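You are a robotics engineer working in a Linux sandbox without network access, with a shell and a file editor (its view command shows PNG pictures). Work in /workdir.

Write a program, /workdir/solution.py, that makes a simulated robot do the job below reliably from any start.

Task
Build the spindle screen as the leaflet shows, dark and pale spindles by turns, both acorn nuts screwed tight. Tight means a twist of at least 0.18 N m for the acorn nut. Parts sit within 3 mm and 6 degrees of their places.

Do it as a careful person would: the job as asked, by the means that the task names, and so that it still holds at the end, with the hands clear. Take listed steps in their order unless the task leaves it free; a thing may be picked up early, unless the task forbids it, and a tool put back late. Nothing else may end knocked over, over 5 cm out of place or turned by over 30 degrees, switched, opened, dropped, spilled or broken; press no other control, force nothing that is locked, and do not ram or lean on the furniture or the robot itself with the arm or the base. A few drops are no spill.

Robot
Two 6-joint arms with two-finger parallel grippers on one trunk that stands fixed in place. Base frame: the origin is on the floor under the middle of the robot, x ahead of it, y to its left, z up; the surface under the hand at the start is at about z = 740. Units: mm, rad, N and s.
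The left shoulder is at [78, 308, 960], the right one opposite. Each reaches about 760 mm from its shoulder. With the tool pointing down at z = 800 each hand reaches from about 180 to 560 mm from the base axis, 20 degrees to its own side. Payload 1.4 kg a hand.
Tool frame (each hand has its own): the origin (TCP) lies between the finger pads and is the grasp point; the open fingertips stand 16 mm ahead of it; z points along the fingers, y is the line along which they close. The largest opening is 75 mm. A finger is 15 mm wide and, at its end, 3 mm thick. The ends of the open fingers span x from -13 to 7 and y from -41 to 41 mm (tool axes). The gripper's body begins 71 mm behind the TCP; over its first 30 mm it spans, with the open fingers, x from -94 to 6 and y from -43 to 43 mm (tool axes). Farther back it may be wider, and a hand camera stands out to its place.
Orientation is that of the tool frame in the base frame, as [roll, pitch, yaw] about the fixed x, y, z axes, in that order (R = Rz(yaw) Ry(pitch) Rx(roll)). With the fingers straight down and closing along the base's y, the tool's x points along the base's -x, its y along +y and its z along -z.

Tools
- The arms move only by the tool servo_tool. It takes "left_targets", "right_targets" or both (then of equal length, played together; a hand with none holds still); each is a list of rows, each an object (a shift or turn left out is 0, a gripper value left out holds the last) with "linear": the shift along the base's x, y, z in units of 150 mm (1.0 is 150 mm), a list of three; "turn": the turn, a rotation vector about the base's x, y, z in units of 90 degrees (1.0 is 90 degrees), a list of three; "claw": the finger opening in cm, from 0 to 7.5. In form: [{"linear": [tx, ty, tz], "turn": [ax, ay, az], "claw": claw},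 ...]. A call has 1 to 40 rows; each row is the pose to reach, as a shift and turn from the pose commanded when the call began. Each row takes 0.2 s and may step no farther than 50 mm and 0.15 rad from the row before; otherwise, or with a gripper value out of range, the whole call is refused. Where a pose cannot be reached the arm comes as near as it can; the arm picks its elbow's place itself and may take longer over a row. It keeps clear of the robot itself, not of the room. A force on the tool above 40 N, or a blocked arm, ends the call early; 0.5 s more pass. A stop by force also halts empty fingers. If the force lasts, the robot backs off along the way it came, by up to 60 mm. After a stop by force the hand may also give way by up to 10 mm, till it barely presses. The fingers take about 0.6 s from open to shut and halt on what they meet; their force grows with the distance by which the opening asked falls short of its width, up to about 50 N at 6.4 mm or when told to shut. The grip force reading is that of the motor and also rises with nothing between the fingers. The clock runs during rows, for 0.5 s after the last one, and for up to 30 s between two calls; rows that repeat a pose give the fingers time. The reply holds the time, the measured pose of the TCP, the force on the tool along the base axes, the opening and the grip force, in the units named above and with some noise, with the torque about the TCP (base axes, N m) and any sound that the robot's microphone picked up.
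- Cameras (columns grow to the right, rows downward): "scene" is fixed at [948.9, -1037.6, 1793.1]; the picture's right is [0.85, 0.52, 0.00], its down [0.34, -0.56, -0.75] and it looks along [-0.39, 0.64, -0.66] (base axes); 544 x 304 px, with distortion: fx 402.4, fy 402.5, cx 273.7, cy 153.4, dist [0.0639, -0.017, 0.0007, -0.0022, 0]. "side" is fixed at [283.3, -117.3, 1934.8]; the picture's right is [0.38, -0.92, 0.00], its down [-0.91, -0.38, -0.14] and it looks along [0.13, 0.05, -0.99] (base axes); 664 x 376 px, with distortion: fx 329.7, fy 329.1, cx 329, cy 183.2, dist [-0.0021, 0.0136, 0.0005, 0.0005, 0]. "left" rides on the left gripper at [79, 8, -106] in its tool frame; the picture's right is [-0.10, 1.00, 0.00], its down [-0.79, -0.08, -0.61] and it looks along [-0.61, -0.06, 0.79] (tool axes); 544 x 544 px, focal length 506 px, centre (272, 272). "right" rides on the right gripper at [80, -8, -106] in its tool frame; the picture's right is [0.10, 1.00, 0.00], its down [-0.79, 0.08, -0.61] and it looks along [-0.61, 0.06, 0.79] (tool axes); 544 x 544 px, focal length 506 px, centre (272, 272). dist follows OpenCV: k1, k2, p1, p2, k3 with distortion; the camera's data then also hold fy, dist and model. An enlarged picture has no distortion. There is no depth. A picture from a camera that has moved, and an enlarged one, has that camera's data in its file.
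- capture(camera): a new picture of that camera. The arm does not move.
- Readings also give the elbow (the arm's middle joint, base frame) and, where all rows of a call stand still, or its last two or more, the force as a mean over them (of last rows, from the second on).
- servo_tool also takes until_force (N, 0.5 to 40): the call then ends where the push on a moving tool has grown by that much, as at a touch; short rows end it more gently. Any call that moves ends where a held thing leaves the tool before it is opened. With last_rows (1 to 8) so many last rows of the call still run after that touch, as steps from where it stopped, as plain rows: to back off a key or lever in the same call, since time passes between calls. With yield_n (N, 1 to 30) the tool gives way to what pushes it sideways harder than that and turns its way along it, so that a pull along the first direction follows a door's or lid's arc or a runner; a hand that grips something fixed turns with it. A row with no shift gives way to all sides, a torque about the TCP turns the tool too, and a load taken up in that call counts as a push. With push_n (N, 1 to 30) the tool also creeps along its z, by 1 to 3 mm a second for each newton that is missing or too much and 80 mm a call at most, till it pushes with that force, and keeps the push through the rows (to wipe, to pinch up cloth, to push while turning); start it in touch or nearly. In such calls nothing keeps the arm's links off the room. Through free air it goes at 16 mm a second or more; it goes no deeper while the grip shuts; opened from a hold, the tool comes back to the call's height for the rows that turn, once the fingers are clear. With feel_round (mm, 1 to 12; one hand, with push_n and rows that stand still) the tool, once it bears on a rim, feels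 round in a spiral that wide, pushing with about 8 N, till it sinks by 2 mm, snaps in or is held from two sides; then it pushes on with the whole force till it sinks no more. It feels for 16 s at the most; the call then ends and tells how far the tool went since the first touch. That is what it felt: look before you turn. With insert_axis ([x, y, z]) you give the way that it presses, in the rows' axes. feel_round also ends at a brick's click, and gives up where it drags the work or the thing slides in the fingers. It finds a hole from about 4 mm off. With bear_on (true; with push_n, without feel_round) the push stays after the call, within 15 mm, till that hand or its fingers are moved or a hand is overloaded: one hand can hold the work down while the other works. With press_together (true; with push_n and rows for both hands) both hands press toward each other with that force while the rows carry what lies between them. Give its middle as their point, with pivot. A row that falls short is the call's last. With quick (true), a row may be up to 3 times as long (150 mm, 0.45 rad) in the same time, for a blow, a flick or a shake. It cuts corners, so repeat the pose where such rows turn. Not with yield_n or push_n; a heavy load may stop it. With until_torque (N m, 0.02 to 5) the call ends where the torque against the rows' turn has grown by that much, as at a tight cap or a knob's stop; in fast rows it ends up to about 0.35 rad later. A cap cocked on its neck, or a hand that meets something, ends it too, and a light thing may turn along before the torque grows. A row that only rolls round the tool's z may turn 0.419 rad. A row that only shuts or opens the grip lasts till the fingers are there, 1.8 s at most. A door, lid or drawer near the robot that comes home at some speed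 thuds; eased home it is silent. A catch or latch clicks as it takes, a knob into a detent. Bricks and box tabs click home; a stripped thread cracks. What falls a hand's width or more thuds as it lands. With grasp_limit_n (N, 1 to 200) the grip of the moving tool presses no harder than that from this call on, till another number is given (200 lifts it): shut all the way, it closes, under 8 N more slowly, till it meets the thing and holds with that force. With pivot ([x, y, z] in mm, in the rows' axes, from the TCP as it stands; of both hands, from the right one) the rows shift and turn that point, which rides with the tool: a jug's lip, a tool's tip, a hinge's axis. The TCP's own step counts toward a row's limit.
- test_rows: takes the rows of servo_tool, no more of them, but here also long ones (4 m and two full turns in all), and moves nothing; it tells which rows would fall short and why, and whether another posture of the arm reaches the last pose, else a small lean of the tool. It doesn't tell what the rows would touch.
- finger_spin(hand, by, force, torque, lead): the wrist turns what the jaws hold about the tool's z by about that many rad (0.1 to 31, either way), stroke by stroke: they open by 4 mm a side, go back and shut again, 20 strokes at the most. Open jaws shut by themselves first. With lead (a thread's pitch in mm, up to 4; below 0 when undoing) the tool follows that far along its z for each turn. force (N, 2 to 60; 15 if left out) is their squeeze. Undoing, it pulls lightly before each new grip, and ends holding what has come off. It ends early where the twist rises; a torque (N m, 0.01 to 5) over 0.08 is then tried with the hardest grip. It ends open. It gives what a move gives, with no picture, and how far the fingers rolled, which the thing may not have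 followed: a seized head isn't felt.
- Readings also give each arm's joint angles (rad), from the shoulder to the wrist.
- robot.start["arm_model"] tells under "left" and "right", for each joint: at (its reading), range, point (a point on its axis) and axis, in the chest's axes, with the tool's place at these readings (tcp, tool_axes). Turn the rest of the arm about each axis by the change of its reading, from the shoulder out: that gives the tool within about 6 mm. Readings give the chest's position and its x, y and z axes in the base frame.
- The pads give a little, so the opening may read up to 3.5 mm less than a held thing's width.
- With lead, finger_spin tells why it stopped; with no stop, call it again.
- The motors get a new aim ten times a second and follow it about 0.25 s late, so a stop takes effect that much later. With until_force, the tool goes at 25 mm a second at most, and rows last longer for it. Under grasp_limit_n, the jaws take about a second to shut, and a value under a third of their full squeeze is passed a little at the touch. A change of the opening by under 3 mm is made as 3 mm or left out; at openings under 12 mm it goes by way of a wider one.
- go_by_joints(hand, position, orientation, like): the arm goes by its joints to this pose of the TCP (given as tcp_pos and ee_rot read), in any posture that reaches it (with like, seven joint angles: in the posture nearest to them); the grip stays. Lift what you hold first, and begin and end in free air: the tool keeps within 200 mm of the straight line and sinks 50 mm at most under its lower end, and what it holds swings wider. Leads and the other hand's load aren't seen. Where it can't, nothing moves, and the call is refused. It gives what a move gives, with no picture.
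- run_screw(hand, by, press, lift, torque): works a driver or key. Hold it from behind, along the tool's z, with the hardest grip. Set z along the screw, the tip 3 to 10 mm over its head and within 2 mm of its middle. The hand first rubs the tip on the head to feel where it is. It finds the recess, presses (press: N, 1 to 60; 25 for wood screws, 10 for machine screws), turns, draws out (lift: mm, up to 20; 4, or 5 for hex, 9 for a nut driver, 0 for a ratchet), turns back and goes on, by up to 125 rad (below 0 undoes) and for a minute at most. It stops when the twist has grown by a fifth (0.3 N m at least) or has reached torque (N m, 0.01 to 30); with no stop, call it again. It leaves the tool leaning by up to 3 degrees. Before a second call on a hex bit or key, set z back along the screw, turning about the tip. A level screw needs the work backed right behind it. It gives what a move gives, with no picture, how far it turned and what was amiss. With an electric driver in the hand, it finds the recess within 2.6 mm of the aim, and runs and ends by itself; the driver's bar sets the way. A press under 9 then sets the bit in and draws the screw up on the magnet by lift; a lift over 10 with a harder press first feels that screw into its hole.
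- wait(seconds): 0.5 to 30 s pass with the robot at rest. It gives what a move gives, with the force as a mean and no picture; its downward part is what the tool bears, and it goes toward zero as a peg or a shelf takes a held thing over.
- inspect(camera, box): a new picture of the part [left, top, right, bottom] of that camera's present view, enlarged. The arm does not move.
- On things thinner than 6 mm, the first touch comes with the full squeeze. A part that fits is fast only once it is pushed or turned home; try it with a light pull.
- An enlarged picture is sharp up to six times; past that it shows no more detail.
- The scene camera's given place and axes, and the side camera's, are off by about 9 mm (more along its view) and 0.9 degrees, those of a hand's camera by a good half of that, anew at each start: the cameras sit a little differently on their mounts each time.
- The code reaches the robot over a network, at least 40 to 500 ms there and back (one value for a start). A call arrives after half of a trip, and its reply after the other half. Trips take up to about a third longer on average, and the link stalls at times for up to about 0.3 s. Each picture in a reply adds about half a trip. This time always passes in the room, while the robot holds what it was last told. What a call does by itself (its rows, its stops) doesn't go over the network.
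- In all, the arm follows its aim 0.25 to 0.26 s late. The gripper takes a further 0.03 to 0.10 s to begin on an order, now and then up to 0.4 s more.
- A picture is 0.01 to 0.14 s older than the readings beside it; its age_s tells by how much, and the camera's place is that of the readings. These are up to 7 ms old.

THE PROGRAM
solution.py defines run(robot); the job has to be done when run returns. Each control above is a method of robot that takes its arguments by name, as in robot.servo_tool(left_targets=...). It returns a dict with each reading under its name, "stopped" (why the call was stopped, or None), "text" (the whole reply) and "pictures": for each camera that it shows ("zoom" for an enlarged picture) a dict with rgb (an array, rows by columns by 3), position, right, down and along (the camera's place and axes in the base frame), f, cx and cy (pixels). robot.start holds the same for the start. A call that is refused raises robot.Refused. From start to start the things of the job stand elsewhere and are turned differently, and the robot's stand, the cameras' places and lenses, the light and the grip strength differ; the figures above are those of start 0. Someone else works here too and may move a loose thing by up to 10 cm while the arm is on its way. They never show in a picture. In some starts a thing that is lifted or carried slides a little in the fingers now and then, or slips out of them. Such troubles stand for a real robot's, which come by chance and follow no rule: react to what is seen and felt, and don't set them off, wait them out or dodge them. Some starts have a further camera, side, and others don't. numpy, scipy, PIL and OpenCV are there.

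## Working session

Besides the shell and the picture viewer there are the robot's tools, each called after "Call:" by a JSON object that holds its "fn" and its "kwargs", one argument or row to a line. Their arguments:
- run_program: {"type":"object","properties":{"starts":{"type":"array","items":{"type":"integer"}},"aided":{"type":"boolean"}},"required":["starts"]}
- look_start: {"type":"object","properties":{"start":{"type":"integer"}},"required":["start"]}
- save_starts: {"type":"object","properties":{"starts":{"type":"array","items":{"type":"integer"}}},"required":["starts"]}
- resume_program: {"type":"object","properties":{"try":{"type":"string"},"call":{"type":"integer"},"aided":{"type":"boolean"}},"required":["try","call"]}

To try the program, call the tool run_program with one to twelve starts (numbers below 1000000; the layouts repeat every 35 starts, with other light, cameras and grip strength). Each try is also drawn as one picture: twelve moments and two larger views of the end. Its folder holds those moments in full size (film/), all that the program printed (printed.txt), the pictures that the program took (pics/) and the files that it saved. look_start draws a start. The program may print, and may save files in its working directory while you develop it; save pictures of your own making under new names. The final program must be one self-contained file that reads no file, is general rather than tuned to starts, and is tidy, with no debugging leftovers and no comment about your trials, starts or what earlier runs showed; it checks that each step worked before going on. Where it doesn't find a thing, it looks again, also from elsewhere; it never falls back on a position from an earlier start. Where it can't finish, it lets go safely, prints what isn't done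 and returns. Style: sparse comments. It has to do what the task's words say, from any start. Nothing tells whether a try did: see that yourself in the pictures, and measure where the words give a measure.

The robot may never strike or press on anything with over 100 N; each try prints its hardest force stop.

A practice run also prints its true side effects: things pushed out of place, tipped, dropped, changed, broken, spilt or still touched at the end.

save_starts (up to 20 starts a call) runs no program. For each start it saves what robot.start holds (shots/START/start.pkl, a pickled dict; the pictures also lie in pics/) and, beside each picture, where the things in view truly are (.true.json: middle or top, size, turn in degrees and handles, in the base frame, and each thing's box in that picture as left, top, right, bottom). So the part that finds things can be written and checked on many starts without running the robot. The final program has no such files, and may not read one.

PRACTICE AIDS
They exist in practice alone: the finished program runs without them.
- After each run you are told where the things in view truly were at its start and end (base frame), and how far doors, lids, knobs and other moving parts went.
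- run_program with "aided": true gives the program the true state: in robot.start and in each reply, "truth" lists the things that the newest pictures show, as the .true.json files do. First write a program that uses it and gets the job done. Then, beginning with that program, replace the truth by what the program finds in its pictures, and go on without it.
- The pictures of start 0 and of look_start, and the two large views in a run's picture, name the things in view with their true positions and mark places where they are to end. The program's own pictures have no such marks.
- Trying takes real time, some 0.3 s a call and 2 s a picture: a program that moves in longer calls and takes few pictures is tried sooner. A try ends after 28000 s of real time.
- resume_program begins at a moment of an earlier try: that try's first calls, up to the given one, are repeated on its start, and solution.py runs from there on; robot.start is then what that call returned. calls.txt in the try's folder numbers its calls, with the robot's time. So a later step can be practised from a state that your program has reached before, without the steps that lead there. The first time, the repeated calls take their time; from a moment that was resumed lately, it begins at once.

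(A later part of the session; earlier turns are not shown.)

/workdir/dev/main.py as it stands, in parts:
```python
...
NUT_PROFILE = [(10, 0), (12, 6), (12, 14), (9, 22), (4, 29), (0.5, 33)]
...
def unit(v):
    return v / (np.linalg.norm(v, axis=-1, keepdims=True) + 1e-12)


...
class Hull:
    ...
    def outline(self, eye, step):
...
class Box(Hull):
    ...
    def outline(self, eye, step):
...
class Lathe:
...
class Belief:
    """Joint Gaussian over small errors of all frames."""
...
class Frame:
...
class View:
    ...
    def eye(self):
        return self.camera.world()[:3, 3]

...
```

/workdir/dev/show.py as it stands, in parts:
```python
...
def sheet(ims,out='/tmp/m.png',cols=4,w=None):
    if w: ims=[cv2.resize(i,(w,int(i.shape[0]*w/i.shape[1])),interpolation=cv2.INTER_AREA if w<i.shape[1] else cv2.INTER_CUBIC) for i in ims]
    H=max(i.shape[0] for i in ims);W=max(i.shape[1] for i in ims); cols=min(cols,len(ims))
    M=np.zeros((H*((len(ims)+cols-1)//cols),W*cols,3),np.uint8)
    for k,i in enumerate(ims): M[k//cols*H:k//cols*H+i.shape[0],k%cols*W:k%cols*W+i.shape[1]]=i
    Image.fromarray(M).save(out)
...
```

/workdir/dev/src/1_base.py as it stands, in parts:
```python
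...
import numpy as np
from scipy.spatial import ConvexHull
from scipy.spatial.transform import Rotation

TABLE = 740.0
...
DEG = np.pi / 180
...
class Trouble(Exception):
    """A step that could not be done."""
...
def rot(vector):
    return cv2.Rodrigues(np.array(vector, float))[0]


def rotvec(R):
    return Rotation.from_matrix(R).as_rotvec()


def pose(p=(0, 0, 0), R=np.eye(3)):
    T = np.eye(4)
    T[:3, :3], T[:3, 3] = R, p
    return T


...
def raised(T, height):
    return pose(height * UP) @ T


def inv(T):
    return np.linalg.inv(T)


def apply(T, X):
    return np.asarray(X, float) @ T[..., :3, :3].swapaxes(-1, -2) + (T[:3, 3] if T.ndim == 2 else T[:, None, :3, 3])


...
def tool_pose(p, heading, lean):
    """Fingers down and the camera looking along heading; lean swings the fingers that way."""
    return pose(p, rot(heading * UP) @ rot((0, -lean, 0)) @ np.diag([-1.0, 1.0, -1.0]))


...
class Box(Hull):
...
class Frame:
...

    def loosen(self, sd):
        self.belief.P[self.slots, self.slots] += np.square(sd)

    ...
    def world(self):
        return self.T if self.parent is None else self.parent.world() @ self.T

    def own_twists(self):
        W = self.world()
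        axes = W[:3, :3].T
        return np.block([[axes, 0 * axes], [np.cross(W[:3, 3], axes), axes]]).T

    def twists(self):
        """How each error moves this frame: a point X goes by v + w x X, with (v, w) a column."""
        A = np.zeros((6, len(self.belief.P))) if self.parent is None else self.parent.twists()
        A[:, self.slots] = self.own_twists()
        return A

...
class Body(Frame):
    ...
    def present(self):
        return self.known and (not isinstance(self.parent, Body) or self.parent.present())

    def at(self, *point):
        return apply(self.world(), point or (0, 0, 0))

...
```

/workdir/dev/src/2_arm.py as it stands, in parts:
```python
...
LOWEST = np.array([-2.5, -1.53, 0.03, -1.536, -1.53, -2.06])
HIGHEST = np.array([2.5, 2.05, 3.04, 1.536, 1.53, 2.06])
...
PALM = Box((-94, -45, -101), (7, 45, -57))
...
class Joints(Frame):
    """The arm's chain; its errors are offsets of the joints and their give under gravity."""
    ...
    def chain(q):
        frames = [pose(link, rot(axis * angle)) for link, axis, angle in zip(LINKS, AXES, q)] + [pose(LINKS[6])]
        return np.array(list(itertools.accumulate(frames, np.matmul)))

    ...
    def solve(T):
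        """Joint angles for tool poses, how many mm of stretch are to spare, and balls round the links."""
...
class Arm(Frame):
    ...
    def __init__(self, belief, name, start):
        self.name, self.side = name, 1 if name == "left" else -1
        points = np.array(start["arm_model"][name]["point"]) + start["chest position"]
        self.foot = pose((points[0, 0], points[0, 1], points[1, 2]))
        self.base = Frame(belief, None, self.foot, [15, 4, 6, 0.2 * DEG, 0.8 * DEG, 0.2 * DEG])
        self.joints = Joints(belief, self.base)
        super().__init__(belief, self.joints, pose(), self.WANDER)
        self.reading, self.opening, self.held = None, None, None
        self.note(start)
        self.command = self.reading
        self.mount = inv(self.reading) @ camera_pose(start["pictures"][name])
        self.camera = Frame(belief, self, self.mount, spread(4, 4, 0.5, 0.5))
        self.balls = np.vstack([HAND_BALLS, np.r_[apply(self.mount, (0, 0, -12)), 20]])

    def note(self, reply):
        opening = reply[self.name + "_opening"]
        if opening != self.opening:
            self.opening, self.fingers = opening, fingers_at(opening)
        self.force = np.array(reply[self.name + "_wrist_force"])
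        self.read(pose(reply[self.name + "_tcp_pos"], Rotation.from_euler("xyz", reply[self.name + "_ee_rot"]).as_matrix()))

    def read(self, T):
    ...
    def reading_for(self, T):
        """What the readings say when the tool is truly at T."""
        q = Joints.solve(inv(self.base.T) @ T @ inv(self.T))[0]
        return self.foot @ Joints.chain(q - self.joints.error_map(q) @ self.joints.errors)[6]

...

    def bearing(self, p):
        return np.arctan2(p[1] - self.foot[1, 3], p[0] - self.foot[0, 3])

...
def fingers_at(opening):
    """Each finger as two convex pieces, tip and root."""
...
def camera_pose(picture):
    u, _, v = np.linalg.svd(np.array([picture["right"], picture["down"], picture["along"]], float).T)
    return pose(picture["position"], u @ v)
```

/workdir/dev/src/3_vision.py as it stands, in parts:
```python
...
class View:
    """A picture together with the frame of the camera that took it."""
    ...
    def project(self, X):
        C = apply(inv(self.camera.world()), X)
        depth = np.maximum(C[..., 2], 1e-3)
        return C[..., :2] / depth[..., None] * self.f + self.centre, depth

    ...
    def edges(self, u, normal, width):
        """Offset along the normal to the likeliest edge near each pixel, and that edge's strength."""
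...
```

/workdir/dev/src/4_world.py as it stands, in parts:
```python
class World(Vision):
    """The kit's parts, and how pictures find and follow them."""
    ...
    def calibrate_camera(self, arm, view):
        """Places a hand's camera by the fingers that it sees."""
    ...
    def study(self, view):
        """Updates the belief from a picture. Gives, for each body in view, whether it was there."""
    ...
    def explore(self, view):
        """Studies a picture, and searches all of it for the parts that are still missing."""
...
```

```bash
cd /workdir; cat dev/src/4_world.py; cat dev/util.py; cat dev/basic.py; cat solution.py
```

```text
class World(Vision):
    """The kit's parts, and how pictures find and follow them."""

    STANDING = spread(40, 0.05, 0.03, 10)
    SEATED = spread(0.25, 0.3, 1.0, 0)

    def __init__(self, start):
        belief = Belief()
        arms = [Arm(belief, name, start) for name in ("left", "right")]
        self.cameras = {name: Frame(belief, None, camera_pose(picture), spread(8, 14, 0.8, 0.8))
                        for name, picture in start["pictures"].items() if name in ("scene", "side")}
        self.plinth, self.pierced, self.inlaid = make_plinth(belief), make_rail(belief, False), make_rail(belief, True)
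        self.racks = {shade: make_rack(belief, shade) for shade in SPINDLE_HALF}
        self.nuts = [make_nut(belief) for _ in range(2)]
        self.loose = [self.plinth, self.inlaid, self.pierced, *self.racks.values(), *self.nuts]
        self.spindles = []
        for (shade, rack), (x, y) in itertools.product(self.racks.items(), SLOTS):
            self.spindles.append(make_spindle(belief, shade))
            self.spindles[-1].put(rack, pose((x, y, PIN)), self.SEATED)
        super().__init__(belief, arms, self.loose + self.spindles)
        self.bare = np.zeros(Grid.SHAPE, bool)

    def riders(self, body):
        return [other for other in self.bodies if other.parent is body and other.known]

    def calibrate_camera(self, arm, view):
        """Places a hand's camera by the fingers that it sees."""
        hulls = [Hull((FINGER + (0, arm.opening / 2, 0)) * (1, side, 1), FINGER_EDGES) for side in (1, -1)]
        fingers = Body(self.belief, "fingers", hulls)
        fingers.put(arm, pose(), np.zeros(6))
        saved = self.belief.save()
        if self.fit(view, [fingers], screened=False)[0].get(fingers, (0,))[0] < self.GOOD:
            self.belief.restore(saved)
            return False
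        return True

    def study(self, view):
        """Updates the belief from a picture. Gives, for each body in view, whether it was there."""
        belief = self.belief
        for body in self.bodies:
            if body.present():
                body.loosen(spread(0.05, 0, 0, 0.02) if body.parent is None else
                            spread(0.15, 0.15, 0.2, 0.1) if body.parent in self.arms else spread(0.02, 0.02, 0.1, 0))
        saved = belief.save()
        match, surprise = self.fit(view, self.bodies)
        poor = [body for body, (merit, _) in match.items() if merit < self.GOOD]
        if not poor and surprise < 45:
            return dict.fromkeys(match, True)
        belief.restore(saved)
        if surprise >= 45:
            for body in match:
                body.loosen(spread(3, 0, 0, 0.7) if body.parent is None else
                            spread(1.5, 1.5, 2, 1) if body.parent in self.arms else spread(0.2, 1, 1.5, 0))
            if view.camera.parent is not None:
                view.camera.parent.loosen(2 * Arm.WANDER)
        rest = [body for body in match if body not in poor and body.parent not in poor]
        there = dict.fromkeys(match, False)
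        there.update({body: merit >= self.GOOD for body, (merit, _) in self.fit(view, rest)[0].items()})
        colours = None
        for body in poor:
            if body.parent is None and match[body][1] >= 12:
                colours = colours or self.colours(view, self.LEVEL)
                there.update(self.find(view, colours, body, body.T))
            elif body.parent is not None and not there[body]:
                far = spread(4, 5, 8, 3) if body.parent in self.arms else spread(0.3, 3, 3, 0)
                there[body] = self.refit(view, body, far)
        for rack in self.racks.values():
            seen = [there[spindle] for spindle in self.riders(rack) if spindle in there]
            if there.get(rack) and len(seen) > 2 and np.mean(seen) < 0.5:
                there.update(self.find(view, colours or self.colours(view, self.LEVEL), rack, rack.T))
        return there

    def refit(self, view, body, sd):
        saved = self.belief.save()
        body.loosen(sd)
        if self.fit(view, [body])[0].get(body, (0,))[0] >= self.GOOD + 0.1:
            return True
        self.belief.restore(saved)
        return False

    def table_top(self, colours=None):
        """The table's outline, as far as it has been seen."""
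        bare = np.uint8(self.bare if colours is None else self.bare | colours["table"])
        _, labels, stats, _ = cv2.connectedComponentsWithStats(cv2.morphologyEx(bare, cv2.MORPH_OPEN, np.ones((15, 15))))
        area = np.r_[0, stats[1:, cv2.CC_STAT_AREA]]
        cells = np.argwhere((area > 0.15 * area.max())[labels])
        return Grid.fill(np.zeros(Grid.SHAPE, np.uint8), cells) > 0 if len(cells) else bare > 0

    def find(self, view, colours, body, near=None):
        """Looks for a standing body, anywhere or around its last place. Gives what was then matched."""
        saved, best = self.belief.save(), (self.GOOD + 0.08, None, {})
        body.known = False
        merit, T, sd = self.search(view, colours, body, self.table_top(colours), near)
        is_rack = body in self.racks.values()
        if is_rack and near is None and merit > 0.6:
            body = self.racks[self.shade_at(view, colours, T)]
        if merit > (0.6 if near is None else 0.45) and sd[0] < 15 and not body.known:
            for turn in (0, np.pi) if is_rack else (0,):
                self.belief.restore(saved)
                body.put(None, T @ flat(0, 0, turn, 0), self.STANDING)
                B = np.linalg.solve(body.own_twists(), body.twists() - view.camera.twists())[[0, 1, 5]]
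                start = self.belief.posterior(B.T / sd ** 2 @ B)
                match = self.fit(view, [body] + self.riders(body), start)[0]
                if body in match and match[body][0] >= self.GOOD:
                    worth = 0.5 * match[body][0] + 0.5 * np.mean([m for m, _ in match.values()])
                    if worth > best[0]:
                        best = worth, self.belief.save(), {b: m >= self.GOOD for b, (m, _) in match.items()}
        self.belief.restore(best[1] or saved)
        return best[2]

    def shade_at(self, view, colours, T):
        """A rack with dark spindles shows patches of dark brown."""
        cells = Grid.fill(np.zeros(Grid.SHAPE, np.uint8), Grid.cells(apply(T, corners((-95, -47, 0), (95, 47, 0))))) > 0
        level = view.tints(Grid.points(self.LEVEL))[2]
        dark = colours["red"] & (level < 0.6 * np.median(level[cells & colours["yellow"]]))
        return "dark" if dark[cells].mean() > 0.05 else "pale"

    def explore(self, view):
        """Studies a picture, and searches all of it for the parts that are still missing."""
        there = self.study(view)
        colours = self.colours(view, self.LEVEL)
        for body in self.loose + list(self.racks.values()):
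            if not body.known:
                found = self.find(view, colours, body)
                there.update(found)
                if found and body is self.plinth:
                    colours = self.colours(view, self.LEVEL)
        self.bare |= colours["table"]
        return there


import os; os.environ['OMP_NUM_THREADS']='1'; os.environ['OPENBLAS_NUM_THREADS']='1'
import sys,pickle,json,glob,time; sys.path.insert(0,'/workdir/dev')
import main as M; from main import *
from show import sheet,lab,plot
cv2.setNumThreads(1)
np.set_printoptions(precision=2,suppress=True,linewidth=170)
def truth(s):
    import calib
    tr={}
    for f in glob.glob(f'/workdir/shots/{s%35}/pics/*.true.json'):
        for t in json.load(open(f))['things']: tr[(t['name'],tuple(t['centre']))]=t
    T=calib.truth_poses(list(tr.values()))
    return {'plinth':T['screen plinth'],'pierced rail':T['pierced rail'],'inlaid rail':T['inlaid rail'],'dark rack':T['ball spindle'],'pale rack':T['bobbin spindle']}
def undist(p):
    if 'dist' not in p: return p
    K=np.array([[p['f'],0,p['cx']-.5],[0,p['fy'],p['cy']-.5],[0,0,1]]); K2=K.copy(); K2[1,1]=p['f']
    return {**p,'rgb':cv2.undistort(p['rgb'],K,np.array(p['dist']),None,K2)}
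def overlay(w,view,there=None,z=1,text='',bodies=None,screened=True):
    im=cv2.resize((255*(view.rgb/255.)**0.75).astype(np.uint8),None,fx=z,fy=z,interpolation=cv2.INTER_CUBIC)
    for b,(X,n) in w.outlines(view,bodies or w.bodies,screened).items():
        col=(0,255,0) if there is None or there.get(b) else (255,0,255)
        for p in view.project(apply(b.world(),X))[0]: cv2.circle(im,(int((p[0]*z-.5)*16),int((p[1]*z-.5)*16)),10,col,-1,cv2.LINE_AA,4)
    cv2.putText(im,str(text),(4,16),0,0.55,(255,255,0),1,cv2.LINE_AA); return im
def classes(c):
    im=np.zeros(Grid.SHAPE+(3,),np.uint8)
    for k,col in(('table',(40,60,160)),('red',(220,40,40)),('yellow',(230,220,40)),('bright',(255,255,255))): im[c[k]]=col
    return np.ascontiguousarray(im[::-1,::-1])
import numpy as np, pickle, time
from kin import *
class Bot:
    def __init__(s,robot):
        s.r=robot; s.last=dict(robot.start); s.kin={h:Kin(robot.start,h) for h in('left','right')} if 'arm_model' in robot.start else None
        s.cmd={h:s.read(h) for h in('left','right')}; s.log=[]
    def read(s,h): return pose(Ro.from_euler('xyz',s.last[h+'_ee_rot']).as_matrix(),s.last[h+'_tcp_pos'])
    def q(s,h): return np.array(s.last[h+'_joint angles'])[J]
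    def go(s,claw=None,speed=45,hold=0,kw={},**tg):
        d={h:(T[:3,3]-s.cmd[h][:3,3],rotvec(T[:3,:3]@s.cmd[h][:3,:3].T)) for h,T in tg.items()}
        n=int(np.ceil(max(max(1,np.linalg.norm(a)/speed,np.linalg.norm(b)/0.14) for a,b in d.values())))
        args={}
        for h,(a,b) in d.items():
            args[h+'_targets']=[dict(linear=list(a*min(k,n)/n/150),turn=list(b*min(k,n)/n/(np.pi/2)),**({} if claw is None else {'claw':claw/10})) for k in range(1,n+1+hold)]
        r=s.r.servo_tool(**args,**kw); s.last.update(r)
        for h in tg:
            s.cmd[h]=tg[h].copy()
            if r['stopped'] or 'short' in r['text']: print('STOP',r['stopped'],[l for l in r['text'].split('\n') if 'short' in l]); s.cmd[h]=s.read(h)
        return r
    def pic(s,cam,box=None,name=None):
        r=s.r.capture(camera=cam) if box is None else s.r.inspect(camera=cam,box=box)
        p=dict(list(r['pictures'].values())[0]); p['cam']=cam; p['name']=name; p['truth']=r.get('truth')
        p['state']={k:v for k,v in s.last.items() if k.startswith(('left_','right_'))}; p['cmd']={h:T.copy() for h,T in s.cmd.items()}
        s.log.append(p); return p
    def save(s): pickle.dump(s.log,open('log.pkl','wb'))
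def campose(p): return pose(np.array([p['right'],p['down'],p['along']]).T,p['position'])
def project(p,X):
    c=(np.asarray(X,float)-p['position'])@np.array([p['right'],p['down'],p['along']]).T
    return c[...,:2]/c[...,2:]*p['f']+[p['cx'],p['cy']]
import sys; sys.path.insert(0,'/workdir/dev')
from basic import *
def run(robot):
    b=Bot(robot); pickle.dump(robot.start,open('start.pkl','wb'))
    b.go(**{h:pose(tool_rot(0,0.35),[T[0,3],T[1,3],1010]) for h,T in b.cmd.items()})
    home={h:pose(tool_rot(s*1.1,0.2),[200,s*560,1000]) for h,s in(('left',1),('right',-1))}
    b.go(**home)
    for cam in('scene','side'):
        p=robot.start['pictures'].get(cam)
        if p is None: continue
        H,W=p['rgb'].shape[:2]
        u=project(p,[[x,y,740] for x in(130,780) for y in(-600,600)]); lo=np.clip(u.min(0),0,[W,H]); hi=np.clip(u.max(0),0,[W,H])
        b.pic(cam,[int(v) for v in(*lo,*hi)],name=cam)
    if robot.start['truth'][0]['centre'][0]==470:
        b.go(right=pose(tool_rot(1.4,1.45),[330,-160,1100]))
        for k,hd in enumerate((0,-0.8,-1.5,0.6)):
            b.go(claw=30,left=pose(tool_rot(hd,0.15),[330,100,1000]),hold=2); b.pic('right',name='other%d'%k)
            p=robot.start['pictures']['scene']; u=project(p,[330,100,1080]); b.pic('scene',[int(v) for v in(*(u-45),*(u+45))],name='so%d'%k)
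        b.go(**home)
        for k,(hd,ln,X) in enumerate([(0,0.3,(350,200,880)),(0.2,0.6,(330,200,850)),(-0.3,0.8,(320,210,840))]):
            b.go(left=pose(tool_rot(hd,ln),np.add(X,[0,0,120]))); b.go(left=pose(tool_rot(hd,ln),X),hold=2); b.pic('left',name='nut%d'%k)
    b.save()
```

```bash
cd /workdir; cat /tmp/tab.py; python /tmp/tab.py; cat /tmp/t4.py; cat dev/show.py; cat dev/build.sh
```

```text
import sys; sys.path.insert(0,'/workdir/dev')
import json,glob
from calib import *
for s in range(35):
    tr={}
    for f in glob.glob(f'shots/{s}/pics/*.true.json'):
        j=json.load(open(f)); j=j if isinstance(j,list) else j.get('things',j)
        for t in j: tr[(t['name'],tuple(t['centre']))]=t
    tr=list(tr.values())
    try: TP=truth_poses(tr)
    except Exception as e: print(s,'err',e); continue
    print(s,' | '.join('%s %4d %4d %4d'%(n[:3],*TP[n][:2,3],np.degrees(np.arctan2(TP[n][1,0],TP[n][0,0]))) if n in TP else n[:3]+' ?' for n in('screen plinth','pierced rail','inlaid rail','ball spindle','bobbin spindle')))
0 scr  563 -117  -86 | pie  446  -91  -83 | inl  342  -97  -92 | bal  568  252  -97 | bob  450 -449  -89
1 scr  601  -79   92 | pie  398   74  -88 | inl  336  -10  -87 | bal  551  254 -106 | bob  435 -330  -83
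2 scr  566   10  -96 | pie  437  -11  -91 | inl  347   50  -89 | bal  543  351  -70 | bob  490 -388 -112
3 scr  488   99  -95 | pie  343  102  -87 | inl  265  122  -96 | bal  475  471  -72 | bob  460 -293  -50
4 scr  444   98  -91 | pie  355  165  -89 | inl  294  149  -89 | bal  499  420  -84 | bob  350 -234  -64
5 scr  583   -4  -97 | pie  439   40  -88 | inl  342   58  -89 | bal  548  375  -75 | bob  541 -378  -74
6 scr  425    3   85 | pie  301 -116  -88 | inl  223   93  -87 | bal  361  358  -64 | bob  450 -356 -102
7 scr  534   81 -101 | pie  375   80  -89 | inl  288   84  -92 | bal  571  436  -83 | bob  441 -284  -68
8 scr  600  -35   77 | pie  430  -79   87 | inl  342  -70  -96 | bal  545  330 -106 | bob  532 -413 -122
9 scr  505    3  -99 | pie  346  -85  -86 | inl  274    8  -91 | bal  492  376  -84 | bob  521 -370 -110
10 scr  550  -94  -84 | pie  413  -73  -91 | inl  303 -103 -102 | bal  449  258  -83 | bob  545 -487 -122
11 scr  509  -23  -92 | pie  279  -60  -78 | inl  180  -16   92 | bal  406  333 -106 | bob  498 -368 -102
12 scr  470  -32  -86 | pie  346  -68  -89 | inl  288  -70  -88 | bal  384  335  -66 | bob  467 -412  -89
13 scr  539  -57  -96 | pie  407  -12  -89 | inl  282  -44  -85 | bal  564  335  -98 | bob  521 -428  -83
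14 scr  508  -48  -97 | pie  386   15  -89 | inl  293  -93  -76 | bal  516  284 -121 | bob  534 -375  -50
15 scr  605   77  178 | pie  229   80  -91 | inl  286   71  -88 | bal  541  266  -93 | bob  551 -257 -102
16 scr  543    7 -172 | pie  209  161   89 | inl  222 -281 -101 | bal  398  252  -99 | bob  510 -334  -68
17 scr  447  110   96 | pie  282   33  -86 | inl  213   88   89 | bal  447  486 -112 | bob  429 -278  -60
18 scr  587  -20  -84 | pie  428  -22   98 | inl  321   -1   98 | bal  556  337 -118 | bob  558 -363  -68
19 scr  471    9   99 | pie  313   78   92 | inl  199    3   97 | bal  477  346 -114 | bob  507 -378 -127
20 scr  550  -55  -94 | pie  409 -104  -88 | inl  313   23  -92 | bal  444  274  -75 | bob  499 -421 -108
21 scr  546  -17  -97 | pie  421   17  -85 | inl  289   54  -88 | bal  414  372  -69 | bob  557 -368 -106
22 scr  588 -119 -105 | pie  438  -80  -91 | inl  376  -99   91 | bal  597  247  -77 | bob  486 -477  -98
23 scr  587   57  -76 | pie  425  106  -89 | inl  351   75   91 | bal  551  435  -70 | bob  434 -298  -83
24 scr  537  196  -91 | pie  345   79  -95 | inl  254   47  -81 | bal  393  436  -92 | bob  417 -247  -85
25 scr  497  -68  -83 | pie  395  -50  -89 | inl  341 -136  -91 | bal  532  270  -90 | bob  559 -438  -83
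26 scr  418   65  -82 | pie  270  119  -92 | inl  185   19  -88 | bal  442  401  -80 | bob  359 -307  -76
27 scr  581  129   89 | pie  451   39  -80 | inl  322   98  -98 | bal  374  452  -82 | bob  529 -277  -70
28 scr  509 -104  -94 | pie  405 -117  -91 | inl  328  -75  -92 | bal  533  253 -101 | bob  540 -447  -83
29 scr  594  -29  -80 | pie  433 -101  -89 | inl  358 -108   97 | bal  486  335  -93 | bob  548 -361  -83
30 scr  558  -91   98 | pie  409 -144  -92 | inl  294 -294  -92 | bal  488  251  -97 | bob  529 -425  -92
31 scr  567   64  -82 | pie  421   44  -92 | inl  351   64  -87 | bal  470  396 -102 | bob  512 -277  -87
32 scr  462  -84  -94 | pie  352 -115  -92 | inl  245 -158  -92 | bal  450  260  -86 | bob  475 -428  -86
33 scr  627   -6  -89 | pie  465   35  -77 | inl  354   56  -86 | bal  528  346  -58 | bob  459 -287  -97
34 scr  585  -79  -84 | pie  430 -134  -97 | inl  351  -61  -91 | bal  468  268  -87 | bob  486 -441  -88
import sys; sys.path.insert(0,'/workdir/dev')
from util import *
s=int(sys.argv[1]); st=pickle.load(open('/workdir/runs/006_start%d/start.pkl'%s,'rb')); L=pickle.load(open('/workdir/runs/006_start%d/log.pkl'%s,'rb')); TP=truth(s)
w=World(st); ims=[]; A={a.name:a for a in w.arms}
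of=w.fit
def fit(*a,**k):
    r=of(*a,**k); log.append(r); return r
w.fit=fit; log=[]
for cam in('side','scene'):
    v=View(cam,undist(st['pictures'][cam]),w.cameras[cam]); th=w.explore(v)
for p in L:
    if p['name'].startswith(('other','bl')) or p['name'][0]=='f' and p['name'][2:] not in('75','35'): continue
    for a in w.arms: a.note(p['state'])
    a=A[p['cam']]; a.read(camera_pose(p)@inv(a.mount)); v=View(a.name,p,a.camera); t=time.time(); log.clear(); T0=a.world()
    if p['name'][0]=='f':
        ok=w.calibrate_camera(a,v); d=inv(a.mount)@a.camera.T; print(p['name'],ok,log[0][0].values(),d[:3,3],np.degrees(rotvec(d[:3,:3]))); continue
    if p['name'].endswith(('0','1','2')) and p['name'][-2]!='1': th=w.explore(v)
    else: th=w.study(v)
    d=inv(T0)@a.world()
    print(p['name'],'%.1fs'%(time.time()-t),len(log),'surp %.0f'%log[0][1],'jump',d[:3,3].round(1),' '.join('%s:%.2f'%(b.name[:2]+b.name[-2:],m) for b,(m,n) in log[0][0].items() if 'spin' not in b.name),'| sp min %.2f'%min([m for b,(m,n) in log[0][0].items() if 'spin' in b.name]+[1]),[b.name for b in th if not th[b]])
    ims.append(overlay(w,v,th,text=p['name']))
print([(b.name[:6],*np.round(b.T[:2,3]-TP[b.name][:2,3],1).tolist()) if b.name in TP else b.T[:2,3].round().tolist() for b in w.loose if b.known])
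sheet(ims[::5][:12],cols=4,w=400)
import sys,pickle,numpy as np,cv2
from PIL import Image
def sheet(ims,out='/tmp/m.png',cols=4,w=None):
    if w: ims=[cv2.resize(i,(w,int(i.shape[0]*w/i.shape[1])),interpolation=cv2.INTER_AREA if w<i.shape[1] else cv2.INTER_CUBIC) for i in ims]
    H=max(i.shape[0] for i in ims);W=max(i.shape[1] for i in ims); cols=min(cols,len(ims))
    M=np.zeros((H*((len(ims)+cols-1)//cols),W*cols,3),np.uint8)
    for k,i in enumerate(ims): M[k//cols*H:k//cols*H+i.shape[0],k%cols*W:k%cols*W+i.shape[1]]=i
    Image.fromarray(M).save(out)
def lab(im,t,gamma=0.75):
    im=(255*(im/255.)**gamma).astype(np.uint8); cv2.putText(im,str(t),(4,18),0,0.6,(255,255,0),1); return im
if __name__=='__main__':
    L=pickle.load(open(sys.argv[1]+'/log.pkl','rb')); names=sys.argv[4:]
    sheet([lab(p['rgb'],p['name']) for n in names for p in L if p['name']==n] if names else [lab(p['rgb'],p['name']) for p in L],cols=int(sys.argv[2]),w=int(sys.argv[3]))
def plot(series,w=800,h=190,lo=None,hi=None,grid=None,title=''):
    im=np.full((h,w,3),255,np.uint8); al=np.concatenate([np.asarray(s,float) for s in series])
    lo=np.nanmin(al) if lo is None else lo; hi=np.nanmax(al) if hi is None else hi
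    Y=lambda v:int(np.clip((hi-v)/(hi-lo+1e-9)*(h-6)+3,0,h-1))
    if grid:
        for g in np.arange(np.ceil(lo/grid),hi/grid+1e-6): cv2.line(im,(0,Y(g*grid)),(w,Y(g*grid)),(120,120,120) if g==0 else (215,215,215))
    for s,c in zip(series,[(0,0,255),(255,0,0),(0,160,0),(200,0,200),(0,170,170),(0,0,0)]):
        P=[(int(4+i*(w-8)/max(len(s)-1,1)),Y(v)) for i,v in enumerate(s)]
        for a,b in zip(P,P[1:]): cv2.line(im,a,b,c,1,cv2.LINE_AA)
        if len(P)<150:
            for a in P: cv2.circle(im,a,2,c,-1)
    cv2.putText(im,str(title),(4,14),0,0.5,(0,0,0),1); im[-1]=0; im[:,-1]=0; return im
#!/bin/sh
cat /workdir/dev/src/*.py > /workdir/dev/main.py
```

View /workdir/start0/pics/000_scene.png

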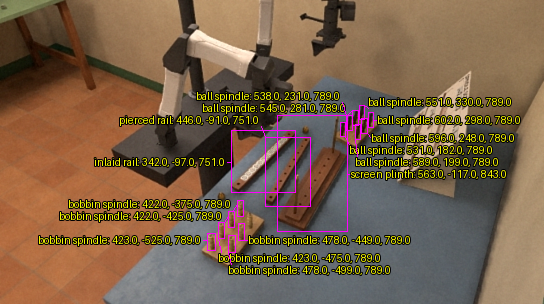

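View /workdir/start0/pics/000_side.png

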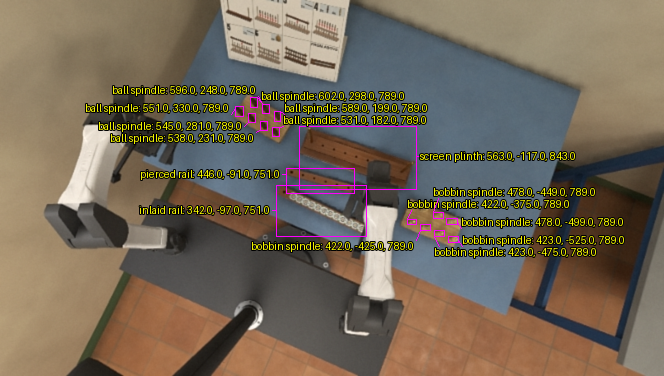

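```bash
cd /workdir; cat > dev/src/5_motion.py <<'EOF'
# ---------------------------------------------------------------- moving and looking

PLATFORM = Box((-300, -420, 0), (140, 420, 920))


def difference(A, B):
    """The shift and the turn that take pose A to pose B."""
    return np.r_[B[:3, 3] - A[:3, 3], rotvec(B[:3, :3] @ A[:3, :3].T)]


def shifted(T, change):
    return pose(T[:3, 3] + change[:3], rot(change[3:]) @ T[:3, :3])


def line(A, B, step=20.0):
    change = difference(A, B)
    count = int(max(np.linalg.norm(change[:3]), 200 * np.linalg.norm(change[3:])) / step) + 1
    return [shifted(A, change * (k + 1) / count) for k in range(count)]


def backed(T, distance):
    return T @ pose((0, 0, -distance))


class Motion(World):
    """Moves that keep clear of what the world holds, and pictures that keep it up to date."""

    def __init__(self, robot):
        super().__init__(robot.start)
        self.robot = robot
        self.sizes = {name: np.array(picture["rgb"].shape[1::-1]) for name, picture in robot.start["pictures"].items()}
        self.wide = {name: View(name, robot.start["pictures"][name], camera) for name, camera in self.cameras.items()}

    def other(self, arm):
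        return self.arms[arm is self.arms[0]]

    def call(self, control, **arguments):
        reply = getattr(self.robot, control)(**arguments)
        for arm in self.arms:
            arm.note(reply)
        return reply

    def send(self, commands, claw=None, **options):
        """Plays commanded poses, one a row. Gives whether they all ran."""
        count = max(len(poses) for poses in commands.values())
        for first in range(0, count, 24):
            rows, last = {}, {}
            for arm, poses in commands.items():
                poses = [poses[min(k, len(poses) - 1)] for k in range(first, min(first + 24, count))]
                changes = [difference(arm.command, T) for T in poses]
                rows[arm.name + "_targets"] = [{"linear": list(c[:3] / 150), "turn": list(c[3:] / (np.pi / 2)),
                                                **({} if claw is None else {"claw": claw / 10})} for c in changes]
                last[arm] = poses[-1]
            reply = self.call("servo_tool", **rows, **options)
            halted = bool(reply["stopped"]) or "short by" in reply["text"]
            for arm in commands:
                arm.command = arm.reading if halted else last[arm]
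            if halted:
                return False
        return True

    def follow(self, paths, claw=None, step=22.0, free=True, **options):
        """Takes tools through true poses. In free air, notes how far they rest from their commands."""
        commands = {}
        for arm, path in paths.items():
            poses = [arm.command]
            for T in path:
                poses += line(poses[-1], shifted(arm.reading_for(T), arm.lag), step)
            commands[arm] = poses[1:] + poses[-1:]
        done = self.send(commands, claw, **options)
        for arm in paths if done and free else ():
            arm.lag = difference(arm.reading, arm.command)
        return done

    def nudge(self, arm, shift, step=8.0, **options):
        poses = line(arm.command, pose(shift) @ arm.command, step)
        return self.send({arm: poses + poses[-1:]}, **options)

    def claw(self, arms, opening, **options):
        self.send({arm: [arm.command] * 2 for arm in arms}, opening, **options)

    def settle(self, arm, goal, within=1.0, tries=8, lever=60.0):
        for _ in range(tries):
            off = difference(arm.world(), goal)
            if np.linalg.norm(off[:3]) < within and lever * np.linalg.norm(off[3:]) < within:
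                return True
            self.follow({arm: [goal]})
        return False

    def obstacles(self, arm, ignore=(), alone=False):
        clouds = [body.cloud() + (0, 0, 0, 10 * isinstance(body.parent, Arm)) for body in self.bodies
                  if body.present() and body.parent is not arm and body not in ignore]
        if not alone:
            clouds.append(self.other(arm).cloud() + (0, 0, 0, 8))
        return np.vstack(clouds + [np.zeros((1, 4))])

    def room(self, arm, poses, cloud, opening=None, load=None):
        """For each tool pose, the least gap to anything and how far inside the arm's reach it lies."""
        poses = np.asarray(poses)
        reach, links = arm.reach(poses)
        hand = np.dstack([apply(poses, arm.balls[:, :3]), np.tile(arm.balls[:, 3], (len(poses), 1))])
        gap = (PLATFORM.distance(hand[..., :3]) - hand[..., 3]).min(1)
        balls = np.concatenate([links, hand], 1)
        gap = np.minimum(gap, (balls[..., 2] - balls[..., 3]).min(1) - TABLE)
        tree = cKDTree(cloud[:, :3])
        distance, nearest = tree.query(balls[..., :3], 3)
        gap = np.minimum(gap, ((distance - cloud[nearest, 3]).min(-1) - balls[..., 3]).min(1))
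        parts = [(pose(), solid) for solid in (arm.fingers if opening is None else fingers_at(opening)) + [PALM]]
        if load is not None:
            parts += [(load[1], solid) for solid in load[0].solids]
        for T, solid in parts:
            X = apply(poses @ T, solid.points)
            gap = np.minimum(gap, np.minimum(X[..., 2] - TABLE, PLATFORM.distance(X)).min(1))
            lo, hi = X.min(1), X.max(1)
            near = cloud[((cloud[:, :3] > lo.min(0) - 55) & (cloud[:, :3] < hi.max(0) + 55)).all(1)]
            pad = near[:, 3:] + 25
            k, j = np.nonzero(((near[:, :3] + pad > lo[:, None]) & (near[:, :3] - pad < hi[:, None])).all(2))
            if len(k):
                back = inv(poses @ T)[k]
                local = np.einsum("nab,nb->na", back[:, :3, :3], near[j, :3]) + back[:, :3, 3]
                np.minimum.at(gap, k, solid.distance(local) - near[j, 3])
        return np.minimum(gap, 25), reach

    def route(self, arm, goal, ignore=(), wanted=14.0):
        """A clear path: straight out from the start, through joint space, straight in to the goal."""
        start, cloud = arm.world(), self.obstacles(arm, ignore)
        load = arm.held and (arm.held, arm.held.T)
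        (first, last), (start_reach, goal_reach) = self.room(arm, [start, goal], cloud, load=load)
        least_reach = min(3, start_reach - 1, goal_reach - 1)

        def clear(path):
            if not path:
                return True
            gap, reach = self.room(arm, path, cloud, load=load)
            p = np.array(path)[:, :3, 3]
            need = np.minimum(first + 0.12 * np.linalg.norm(p - start[:3, 3], axis=1),
                              last + 0.12 * np.linalg.norm(p - goal[:3, 3], axis=1))
            return (gap >= np.minimum(wanted, need - 2)).all() and (reach >= least_reach).all()

        def doors(T):
            ways = [raised(T, 25), backed(T, 45), raised(T, 60), backed(raised(T, 25), 70), raised(T, 110), backed(T, 130)]
            return [[T]] + [[T] + path for way in ways if clear(path := line(T, way, 12))]

        exits, entries = doors(start), doors(goal)
        pairs = sorted(itertools.product(exits, entries), key=lambda pair: len(pair[0]) + len(pair[1]))
        for k in range(len(pairs) + 150):
            out, back = pairs[k] if k < len(pairs) else pairs[self.random.integers(len(pairs))]
            postures = [arm.posture(out[-1]), arm.posture(back[-1])]
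            if k >= len(pairs):
                via = np.average(postures, 0, self.random.uniform(0.1, 1, 2))
                via += self.random.normal((0, -0.2, -0.15, 0.1, 0, 0), (0.3, 0.25, 0.25, 0.3, 0.2, 0.3))
                postures.insert(1, np.clip(via, LOWEST + 0.1, HIGHEST - 0.1))
            middle = [T for a, b in zip(postures, postures[1:]) for T in arm.sweep(a, b)]
            if clear(middle[::3]) and clear(middle):
                return out[1:] + out[1:][-1:] + middle + back[:0:-1] + back[:1]
        return None

    def travel(self, arm, goal, ignore=(), claw=None):
        path = self.route(arm, goal, ignore)
        if path is None and not self.is_parked(self.other(arm)) and not self.other(arm).held:
            self.park(self.other(arm))
            path = self.route(arm, goal, ignore)
        path = path or self.route(arm, goal, ignore, 7.0)
        if path is None:
            raise Trouble(f"no clear way for the {arm.name} arm")
        if not self.follow({arm: path}, claw):
            raise Trouble(f"the {arm.name} arm was stopped on its way")

    @staticmethod
    def rest_pose(arm):
        return tool_pose((200, arm.side * 560, 1000), arm.side * 1.1, 0.2)

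    def is_parked(self, arm):
        return np.linalg.norm(difference(arm.world(), self.rest_pose(arm))[:3]) < 60

    def park(self, arm):
        if not self.is_parked(arm):
            path = self.route(arm, self.rest_pose(arm)) or self.route(arm, self.rest_pose(arm), wanted=5.0)
            if path is None or not self.follow({arm: path}):
                raise Trouble(f"the {arm.name} arm can't get clear")

    def snap(self, arm):
        picture = self.robot.capture(camera=arm.name)["pictures"][arm.name]
        arm.read(camera_pose(picture) @ inv(arm.mount))
        return View(arm.name, picture, arm.camera)

    def zoom(self, name, points):
        u = self.wide[name].project(np.array(points, float))[0]
        lo, hi = np.clip(u.min(0), 0, self.sizes[name] - 20), np.clip(u.max(0), 20, self.sizes[name])
        picture = self.robot.inspect(camera=name, box=[int(v) for v in (*lo, *hi)])["pictures"]["zoom"]
        return View(name, picture, self.cameras[name])

    def look(self, arm):
        return self.study(self.snap(arm))

    def viewpoint(self, arm, point, distance, turn=0.0, slope=50.0, alone=False):
        """A tool pose whose camera sees the point, from about that far, that way round and that steeply."""
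        ray = np.array([-np.sin(30 * DEG), 0, np.cos(30 * DEG)])
        poses, costs = [], []
        for far, swing, lean in itertools.product((1, 1.2, 1.45, 1.8, 2.3), range(-100, 101, 20), range(-20, 51, 10)):
            T = tool_pose((0, 0, 0), arm.bearing(point) + swing * DEG, lean * DEG)
            T[:3, 3] = point - T[:3, :3] @ (far * distance * ray + arm.mount[:3, 3])
            poses.append(T)
            costs.append(3 * np.log(far) + abs(swing - turn) / 40 + abs(60 - lean - slope) / 25)
        poses, costs = np.array(poses), np.array(costs)
        k = arm.reach(poses)[0] > 12
        if not k.any():
            return None
        gap = self.room(arm, poses[k], self.obstacles(arm, alone=alone), load=arm.held and (arm.held, arm.held.T))[0]
        return poses[k][np.argmin(costs[k] + 100 * (gap < 22))] if gap.max() >= 22 else None

    def look_at(self, arm, point, distance=260.0, turn=0.0, slope=50.0):
        T = self.viewpoint(arm, point, distance, turn, slope, alone=not self.other(arm).held)
        if T is None:
            return {}
        if self.room(arm, [T], self.obstacles(arm))[0][0] < 20:
            self.park(self.other(arm))
        self.travel(arm, T)
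        view = self.snap(arm)
        return self.study(view) if all(body.known for body in self.loose) else self.explore(view)


EOF
python - <<'EOF'
import re
p='/workdir/dev/src/1_base.py'; s=open(p).read()
s=s.replace("from scipy.spatial import ConvexHull\n","from scipy.spatial import ConvexHull, cKDTree\n")
s=s.replace('''    def loosen(self, sd):
''','''    def attach(self, parent):
        """Hands the frame to a new parent as it stands, with what is known of it."""
        A = self.twists() - (0 if parent is None else parent.twists())
        self.parent, self.T = parent, self.world() if parent is None else inv(parent.world()) @ self.world()
        J = np.eye(len(self.belief.P))
        J[self.slots] = np.linalg.solve(self.own_twists(), A)
        self.belief.P = J @ self.belief.P @ J.T

    def loosen(self, sd):
''')
open(p,'w').write(s)
p='/workdir/dev/src/2_arm.py'; s=open(p).read()
s=s.replace("        self.command = self.reading\n","        self.command, self.lag = self.reading, np.zeros(6)\n")
s=s.replace('''    def bearing(self, p):
''','''    def posture(self, T):
        return Joints.solve(inv(self.base.T) @ T)[0]

    def sweep(self, a, b):
        """Tool poses along a straight way through joint space."""
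        probes = [self.base.T @ Joints.chain(a + (b - a) * t)[6] for t in np.linspace(0, 1, 5)]
        count = max(len(line(A, B, 5.0)) for A, B in zip(probes, probes[1:])) + 1
        return [self.base.T @ Joints.chain(a + (b - a) * (k + 1) / count)[6] for k in range(count)]

    def bearing(self, p):
''')
open(p,'w').write(s)
EOF
python - <<'EOF'
import sys; sys.path.insert(0,'/workdir/dev')
import pickle
L=pickle.load(open('/workdir/runs/011_start12/log.pkl','rb'))
print([p['name'] for p in L]); print(L[0].keys())
st=pickle.load(open('/workdir/runs/011_start12/start.pkl','rb')); print(st.keys()); print(st['pictures']['scene'].keys())
EOF
python dev/show.py runs/011_start12 4 400 other0 other1 other2 other3 nut0 nut1 nut2
```

```text
['scene', 'side', 'other0', 'so0', 'other1', 'so1', 'other2', 'so2', 'other3', 'so3', 'nut0', 'nut1', 'nut2']
dict_keys(['position', 'right', 'down', 'along', 'f', 'cx', 'cy', 'age_s', 'rgb', 'cam', 'name', 'truth', 'state', 'cmd'])
dict_keys(['stopped', 'text', 'time', 'left_tcp_pos', 'left_ee_rot', 'left_wrist_force', 'left_moment', 'left_opening', 'left_gripper_force', 'left_joint angles', 'left_elbow', 'right_tcp_pos', 'right_ee_rot', 'right_wrist_force', 'right_moment', 'right_opening', 'right_gripper_force', 'right_joint angles', 'right_elbow', 'chest position', 'chest axes', 'truth', 'pictures', 'arm_model'])
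dict_keys(['position', 'right', 'down', 'along', 'f', 'cx', 'cy', 'fy', 'dist', 'model', 'age_s', 'rgb'])
```

View /tmp/m.png

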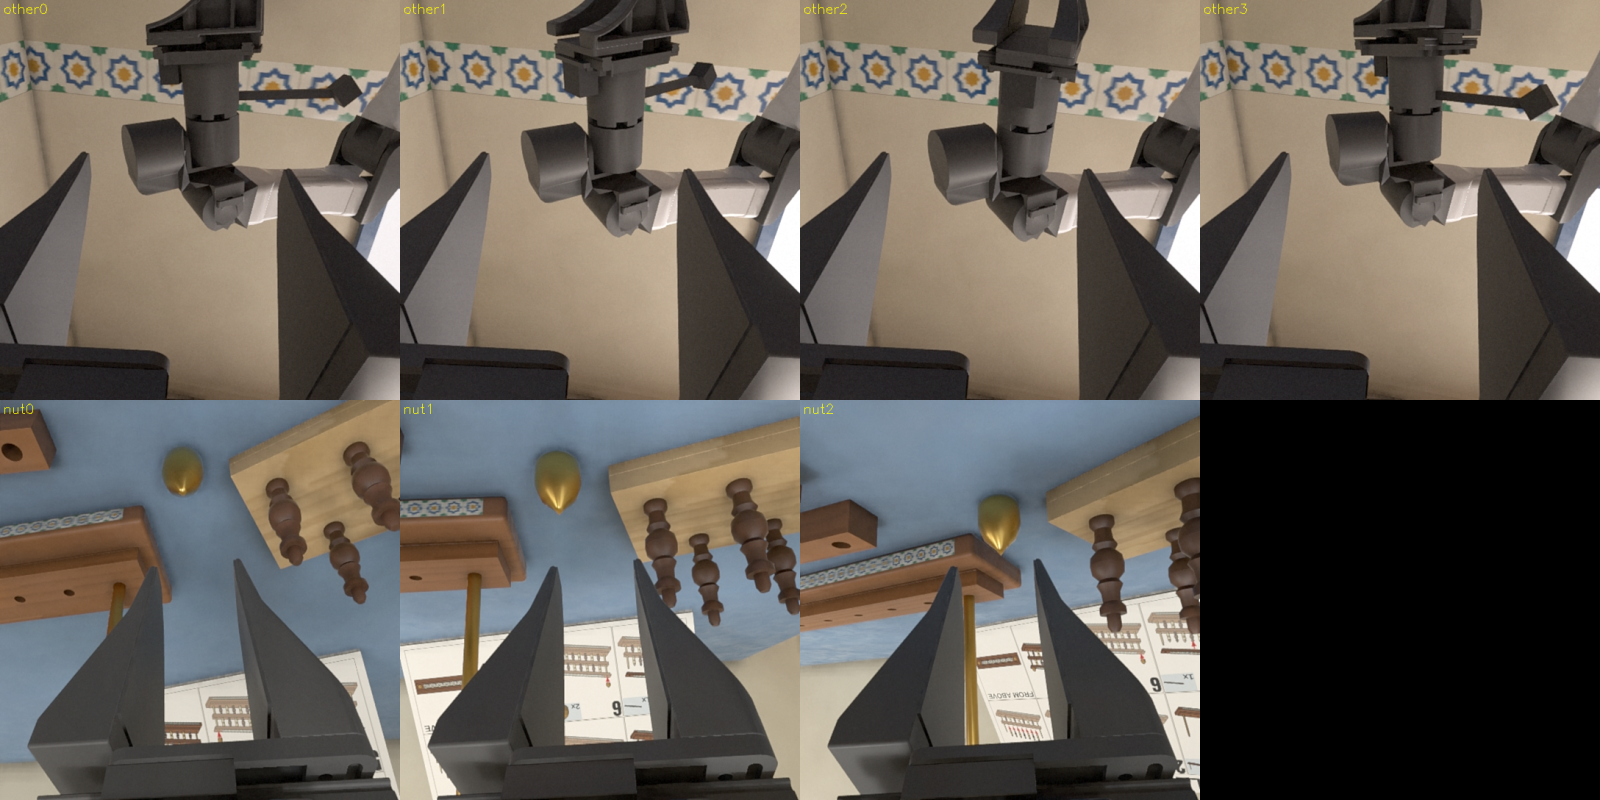

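```bash
cd /workdir; sh dev/build.sh; cat > /tmp/t6.py <<'EOF'
import sys; sys.path.insert(0,'/workdir/dev')
from util import *
from scipy.optimize import minimize
st=pickle.load(open('/workdir/runs/011_start12/start.pkl','rb')); L={p['name']:p for p in pickle.load(open('/workdir/runs/011_start12/log.pkl','rb'))}
w=World(st); A={a.name:a for a in w.arms}
for cam in('side','scene'):
    for a in w.arms: a.note(L[cam]['state'])
    w.explore(View(cam,L[cam],w.cameras[cam]))
a=A['left']; views=[]
for n in('nut0','nut1','nut2','nut0','nut1','nut2'):
    p=L[n]
    for b in w.arms: b.note(p['state'])
    a.read(camera_pose(p)@inv(a.mount)); v=View('left',p,a.camera)
    if not views: print(w.calibrate_camera(a,v))
    th=w.study(v); print({b.name:t for b,t in th.items()})
    views.append(View('left',p,Frame(Belief(),None,a.camera.world(),np.zeros(6))))
views=views[3:]
nut=min(w.nuts,key=lambda b:-b.at()[1]); print(nut.at())
zs=np.array([0,3,7,11,15,19,23,27,30])
def prof(x): return list(zip(x[3:],zs))+[(0.3,x[2])]
x=np.r_[nut.at()[:2],33,np.interp(zs,*np.array(NUT_PROFILE).T[::-1])]
def pts(x,v):
    l=Lathe(prof(x)); o=np.r_[x[:2],740]; X,D,N=l.outline(v.eye()-o,1.5)[0]
    u=v.project(X+o)[0]; al=v.project(X+o+.1*D)[0]-u; n=unit(al[:,::-1]*(1,-1)); n*=np.sign((n*(v.project(X+o+.1*N)[0]-u)).sum(1))[:,None]
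    return X,N,u,n
for wd in(5,4,3,2,2,1.5,1.2,1.2,1,1):
    H=[];r=[]
    for v in views:
        X,N,u,n=pts(x,v); off,s=v.edges(u,n,np.full(len(u),wd)); k=v.f/v.project(X+np.r_[x[:2],740])[1]
        rad=(N[:,:2]*unit(X[:,:2])).sum(1)
        B=np.array([np.interp(X[:,2],np.r_[zs,x[2]],np.eye(len(zs)+1)[i]) for i in range(len(zs))]).T
        J=np.c_[N[:,:2],N[:,2]*np.clip((X[:,2]-30)/(x[2]-30),0,1),B*rad[:,None]]*k[:,None]
        wt=np.sqrt(s/(s+.02)/(1+(off/(.6*wd))**2)); H.append(J*wt[:,None]); r.append(off*wt)
    H=np.vstack(H); r=np.concatenate(r); x=x+np.linalg.solve(H.T@H+2*np.eye(len(x)),H.T@r); print(x,np.sqrt((r**2).mean()).round(2))
ims=[]
for v in views:
    X,N,u,n=pts(x,v); c=u.mean(0).astype(int)-55; im=cv2.resize(v.rgb[c[1]:c[1]+110,c[0]:c[0]+110],None,fx=4,fy=4,interpolation=cv2.INTER_CUBIC)
    for q in (u-c)*4: cv2.circle(im,(int(q[0]),int(q[1])),1,(255,0,0),-1)
    ims.append(im)
sheet(ims)
EOF
python /tmp/t6.py
```

```text
True
{'plinth': np.True_, 'pierced rail': np.True_, 'dark rack': np.True_, 'nut': np.True_, 'dark spindle': np.True_}
{'plinth': True, 'dark rack': True, 'nut': True, 'dark spindle': True}
{'plinth': np.True_, 'pierced rail': np.True_, 'dark rack': np.True_, 'nut': np.True_, 'dark spindle': np.True_}
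{'plinth': True, 'pierced rail': True, 'dark rack': True, 'nut': True, 'dark spindle': True}
{'plinth': True, 'dark rack': True, 'nut': True, 'dark spindle': True}
{'plinth': np.True_, 'pierced rail': np.True_, 'dark rack': np.True_, 'nut': False, 'dark spindle': np.True_}
[372.27 196.58 740.  ]
[371.39 196.46  33.65  10.05  10.9   11.8   12.03  11.76  10.4    9.09   6.1    3.17] 1.21
[371.07 196.46  33.71  10.05  10.82  11.46  11.97  11.83  10.5    9.34   6.22   3.49] 0.88
[371.15 196.47  33.66  10.09  10.8   11.33  11.84  11.86  10.54   9.34   6.26   3.54] 0.69
[371.26 196.47  33.65  10.12  10.81  11.34  11.8   11.84  10.57   9.3    6.37   3.45] 0.53
[371.29 196.48  33.69  10.07  10.81  11.34  11.77  11.85  10.59   9.28   6.4    3.38] 0.51
[371.32 196.48  33.69  10.05  10.82  11.34  11.77  11.84  10.58   9.26   6.41   3.36] 0.43
[371.4  196.48  33.66  10.04  10.87  11.35  11.79  11.83  10.57   9.22   6.42   3.31] 0.37
[371.44 196.49  33.64  10.02  10.88  11.38  11.79  11.82  10.55   9.22   6.45   3.28] 0.36
[371.46 196.49  33.61   9.99  10.9   11.38  11.79  11.8   10.56   9.19   6.49   3.27] 0.32
[371.47 196.5   33.59   9.95  10.88  11.4   11.79  11.79  10.55   9.18   6.55   3.27] 0.32
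```

View /tmp/m.png

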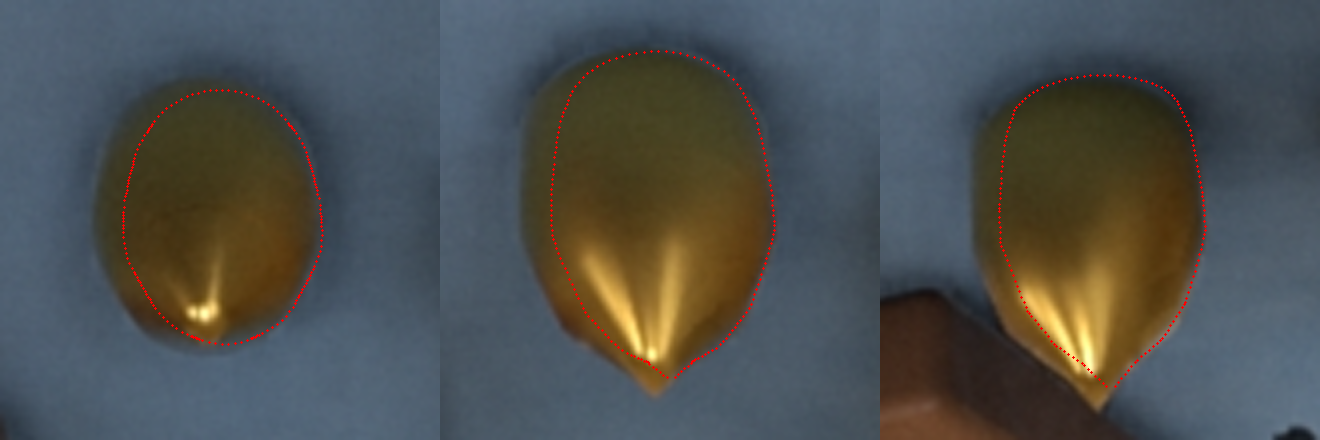

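```bash
cd /workdir; sed -i 's/^x=np.r_\[nut.at.*/zs=np.array([0,2,5,9,13,17,20,23,26,29]); x=np.r_[nut.at()[:2]+(0,-1.5),34,[11.5,12.6,13.5,13.5,13.5,13.5,11.8,10,7,3.5]]/; s/np.clip((X\[:,2\]-30)\/(x\[2\]-30),0,1)/np.clip((X[:,2]-29)\/(x[2]-29),0,1)/' /tmp/t6.py; python /tmp/t6.py | tail -3
```

```text
[371.15 194.72  35.6   10.14  12.26  13.04  13.32  13.57  13.02  11.91  10.89   9.09   5.82] 0.29
[371.16 194.71  35.6   10.19  12.27  13.04  13.33  13.57  13.02  11.9   10.88   9.07   5.82] 0.26
[371.16 194.72  35.6   10.16  12.26  13.05  13.33  13.57  13.02  11.9   10.89   9.08   5.82] 0.26
```

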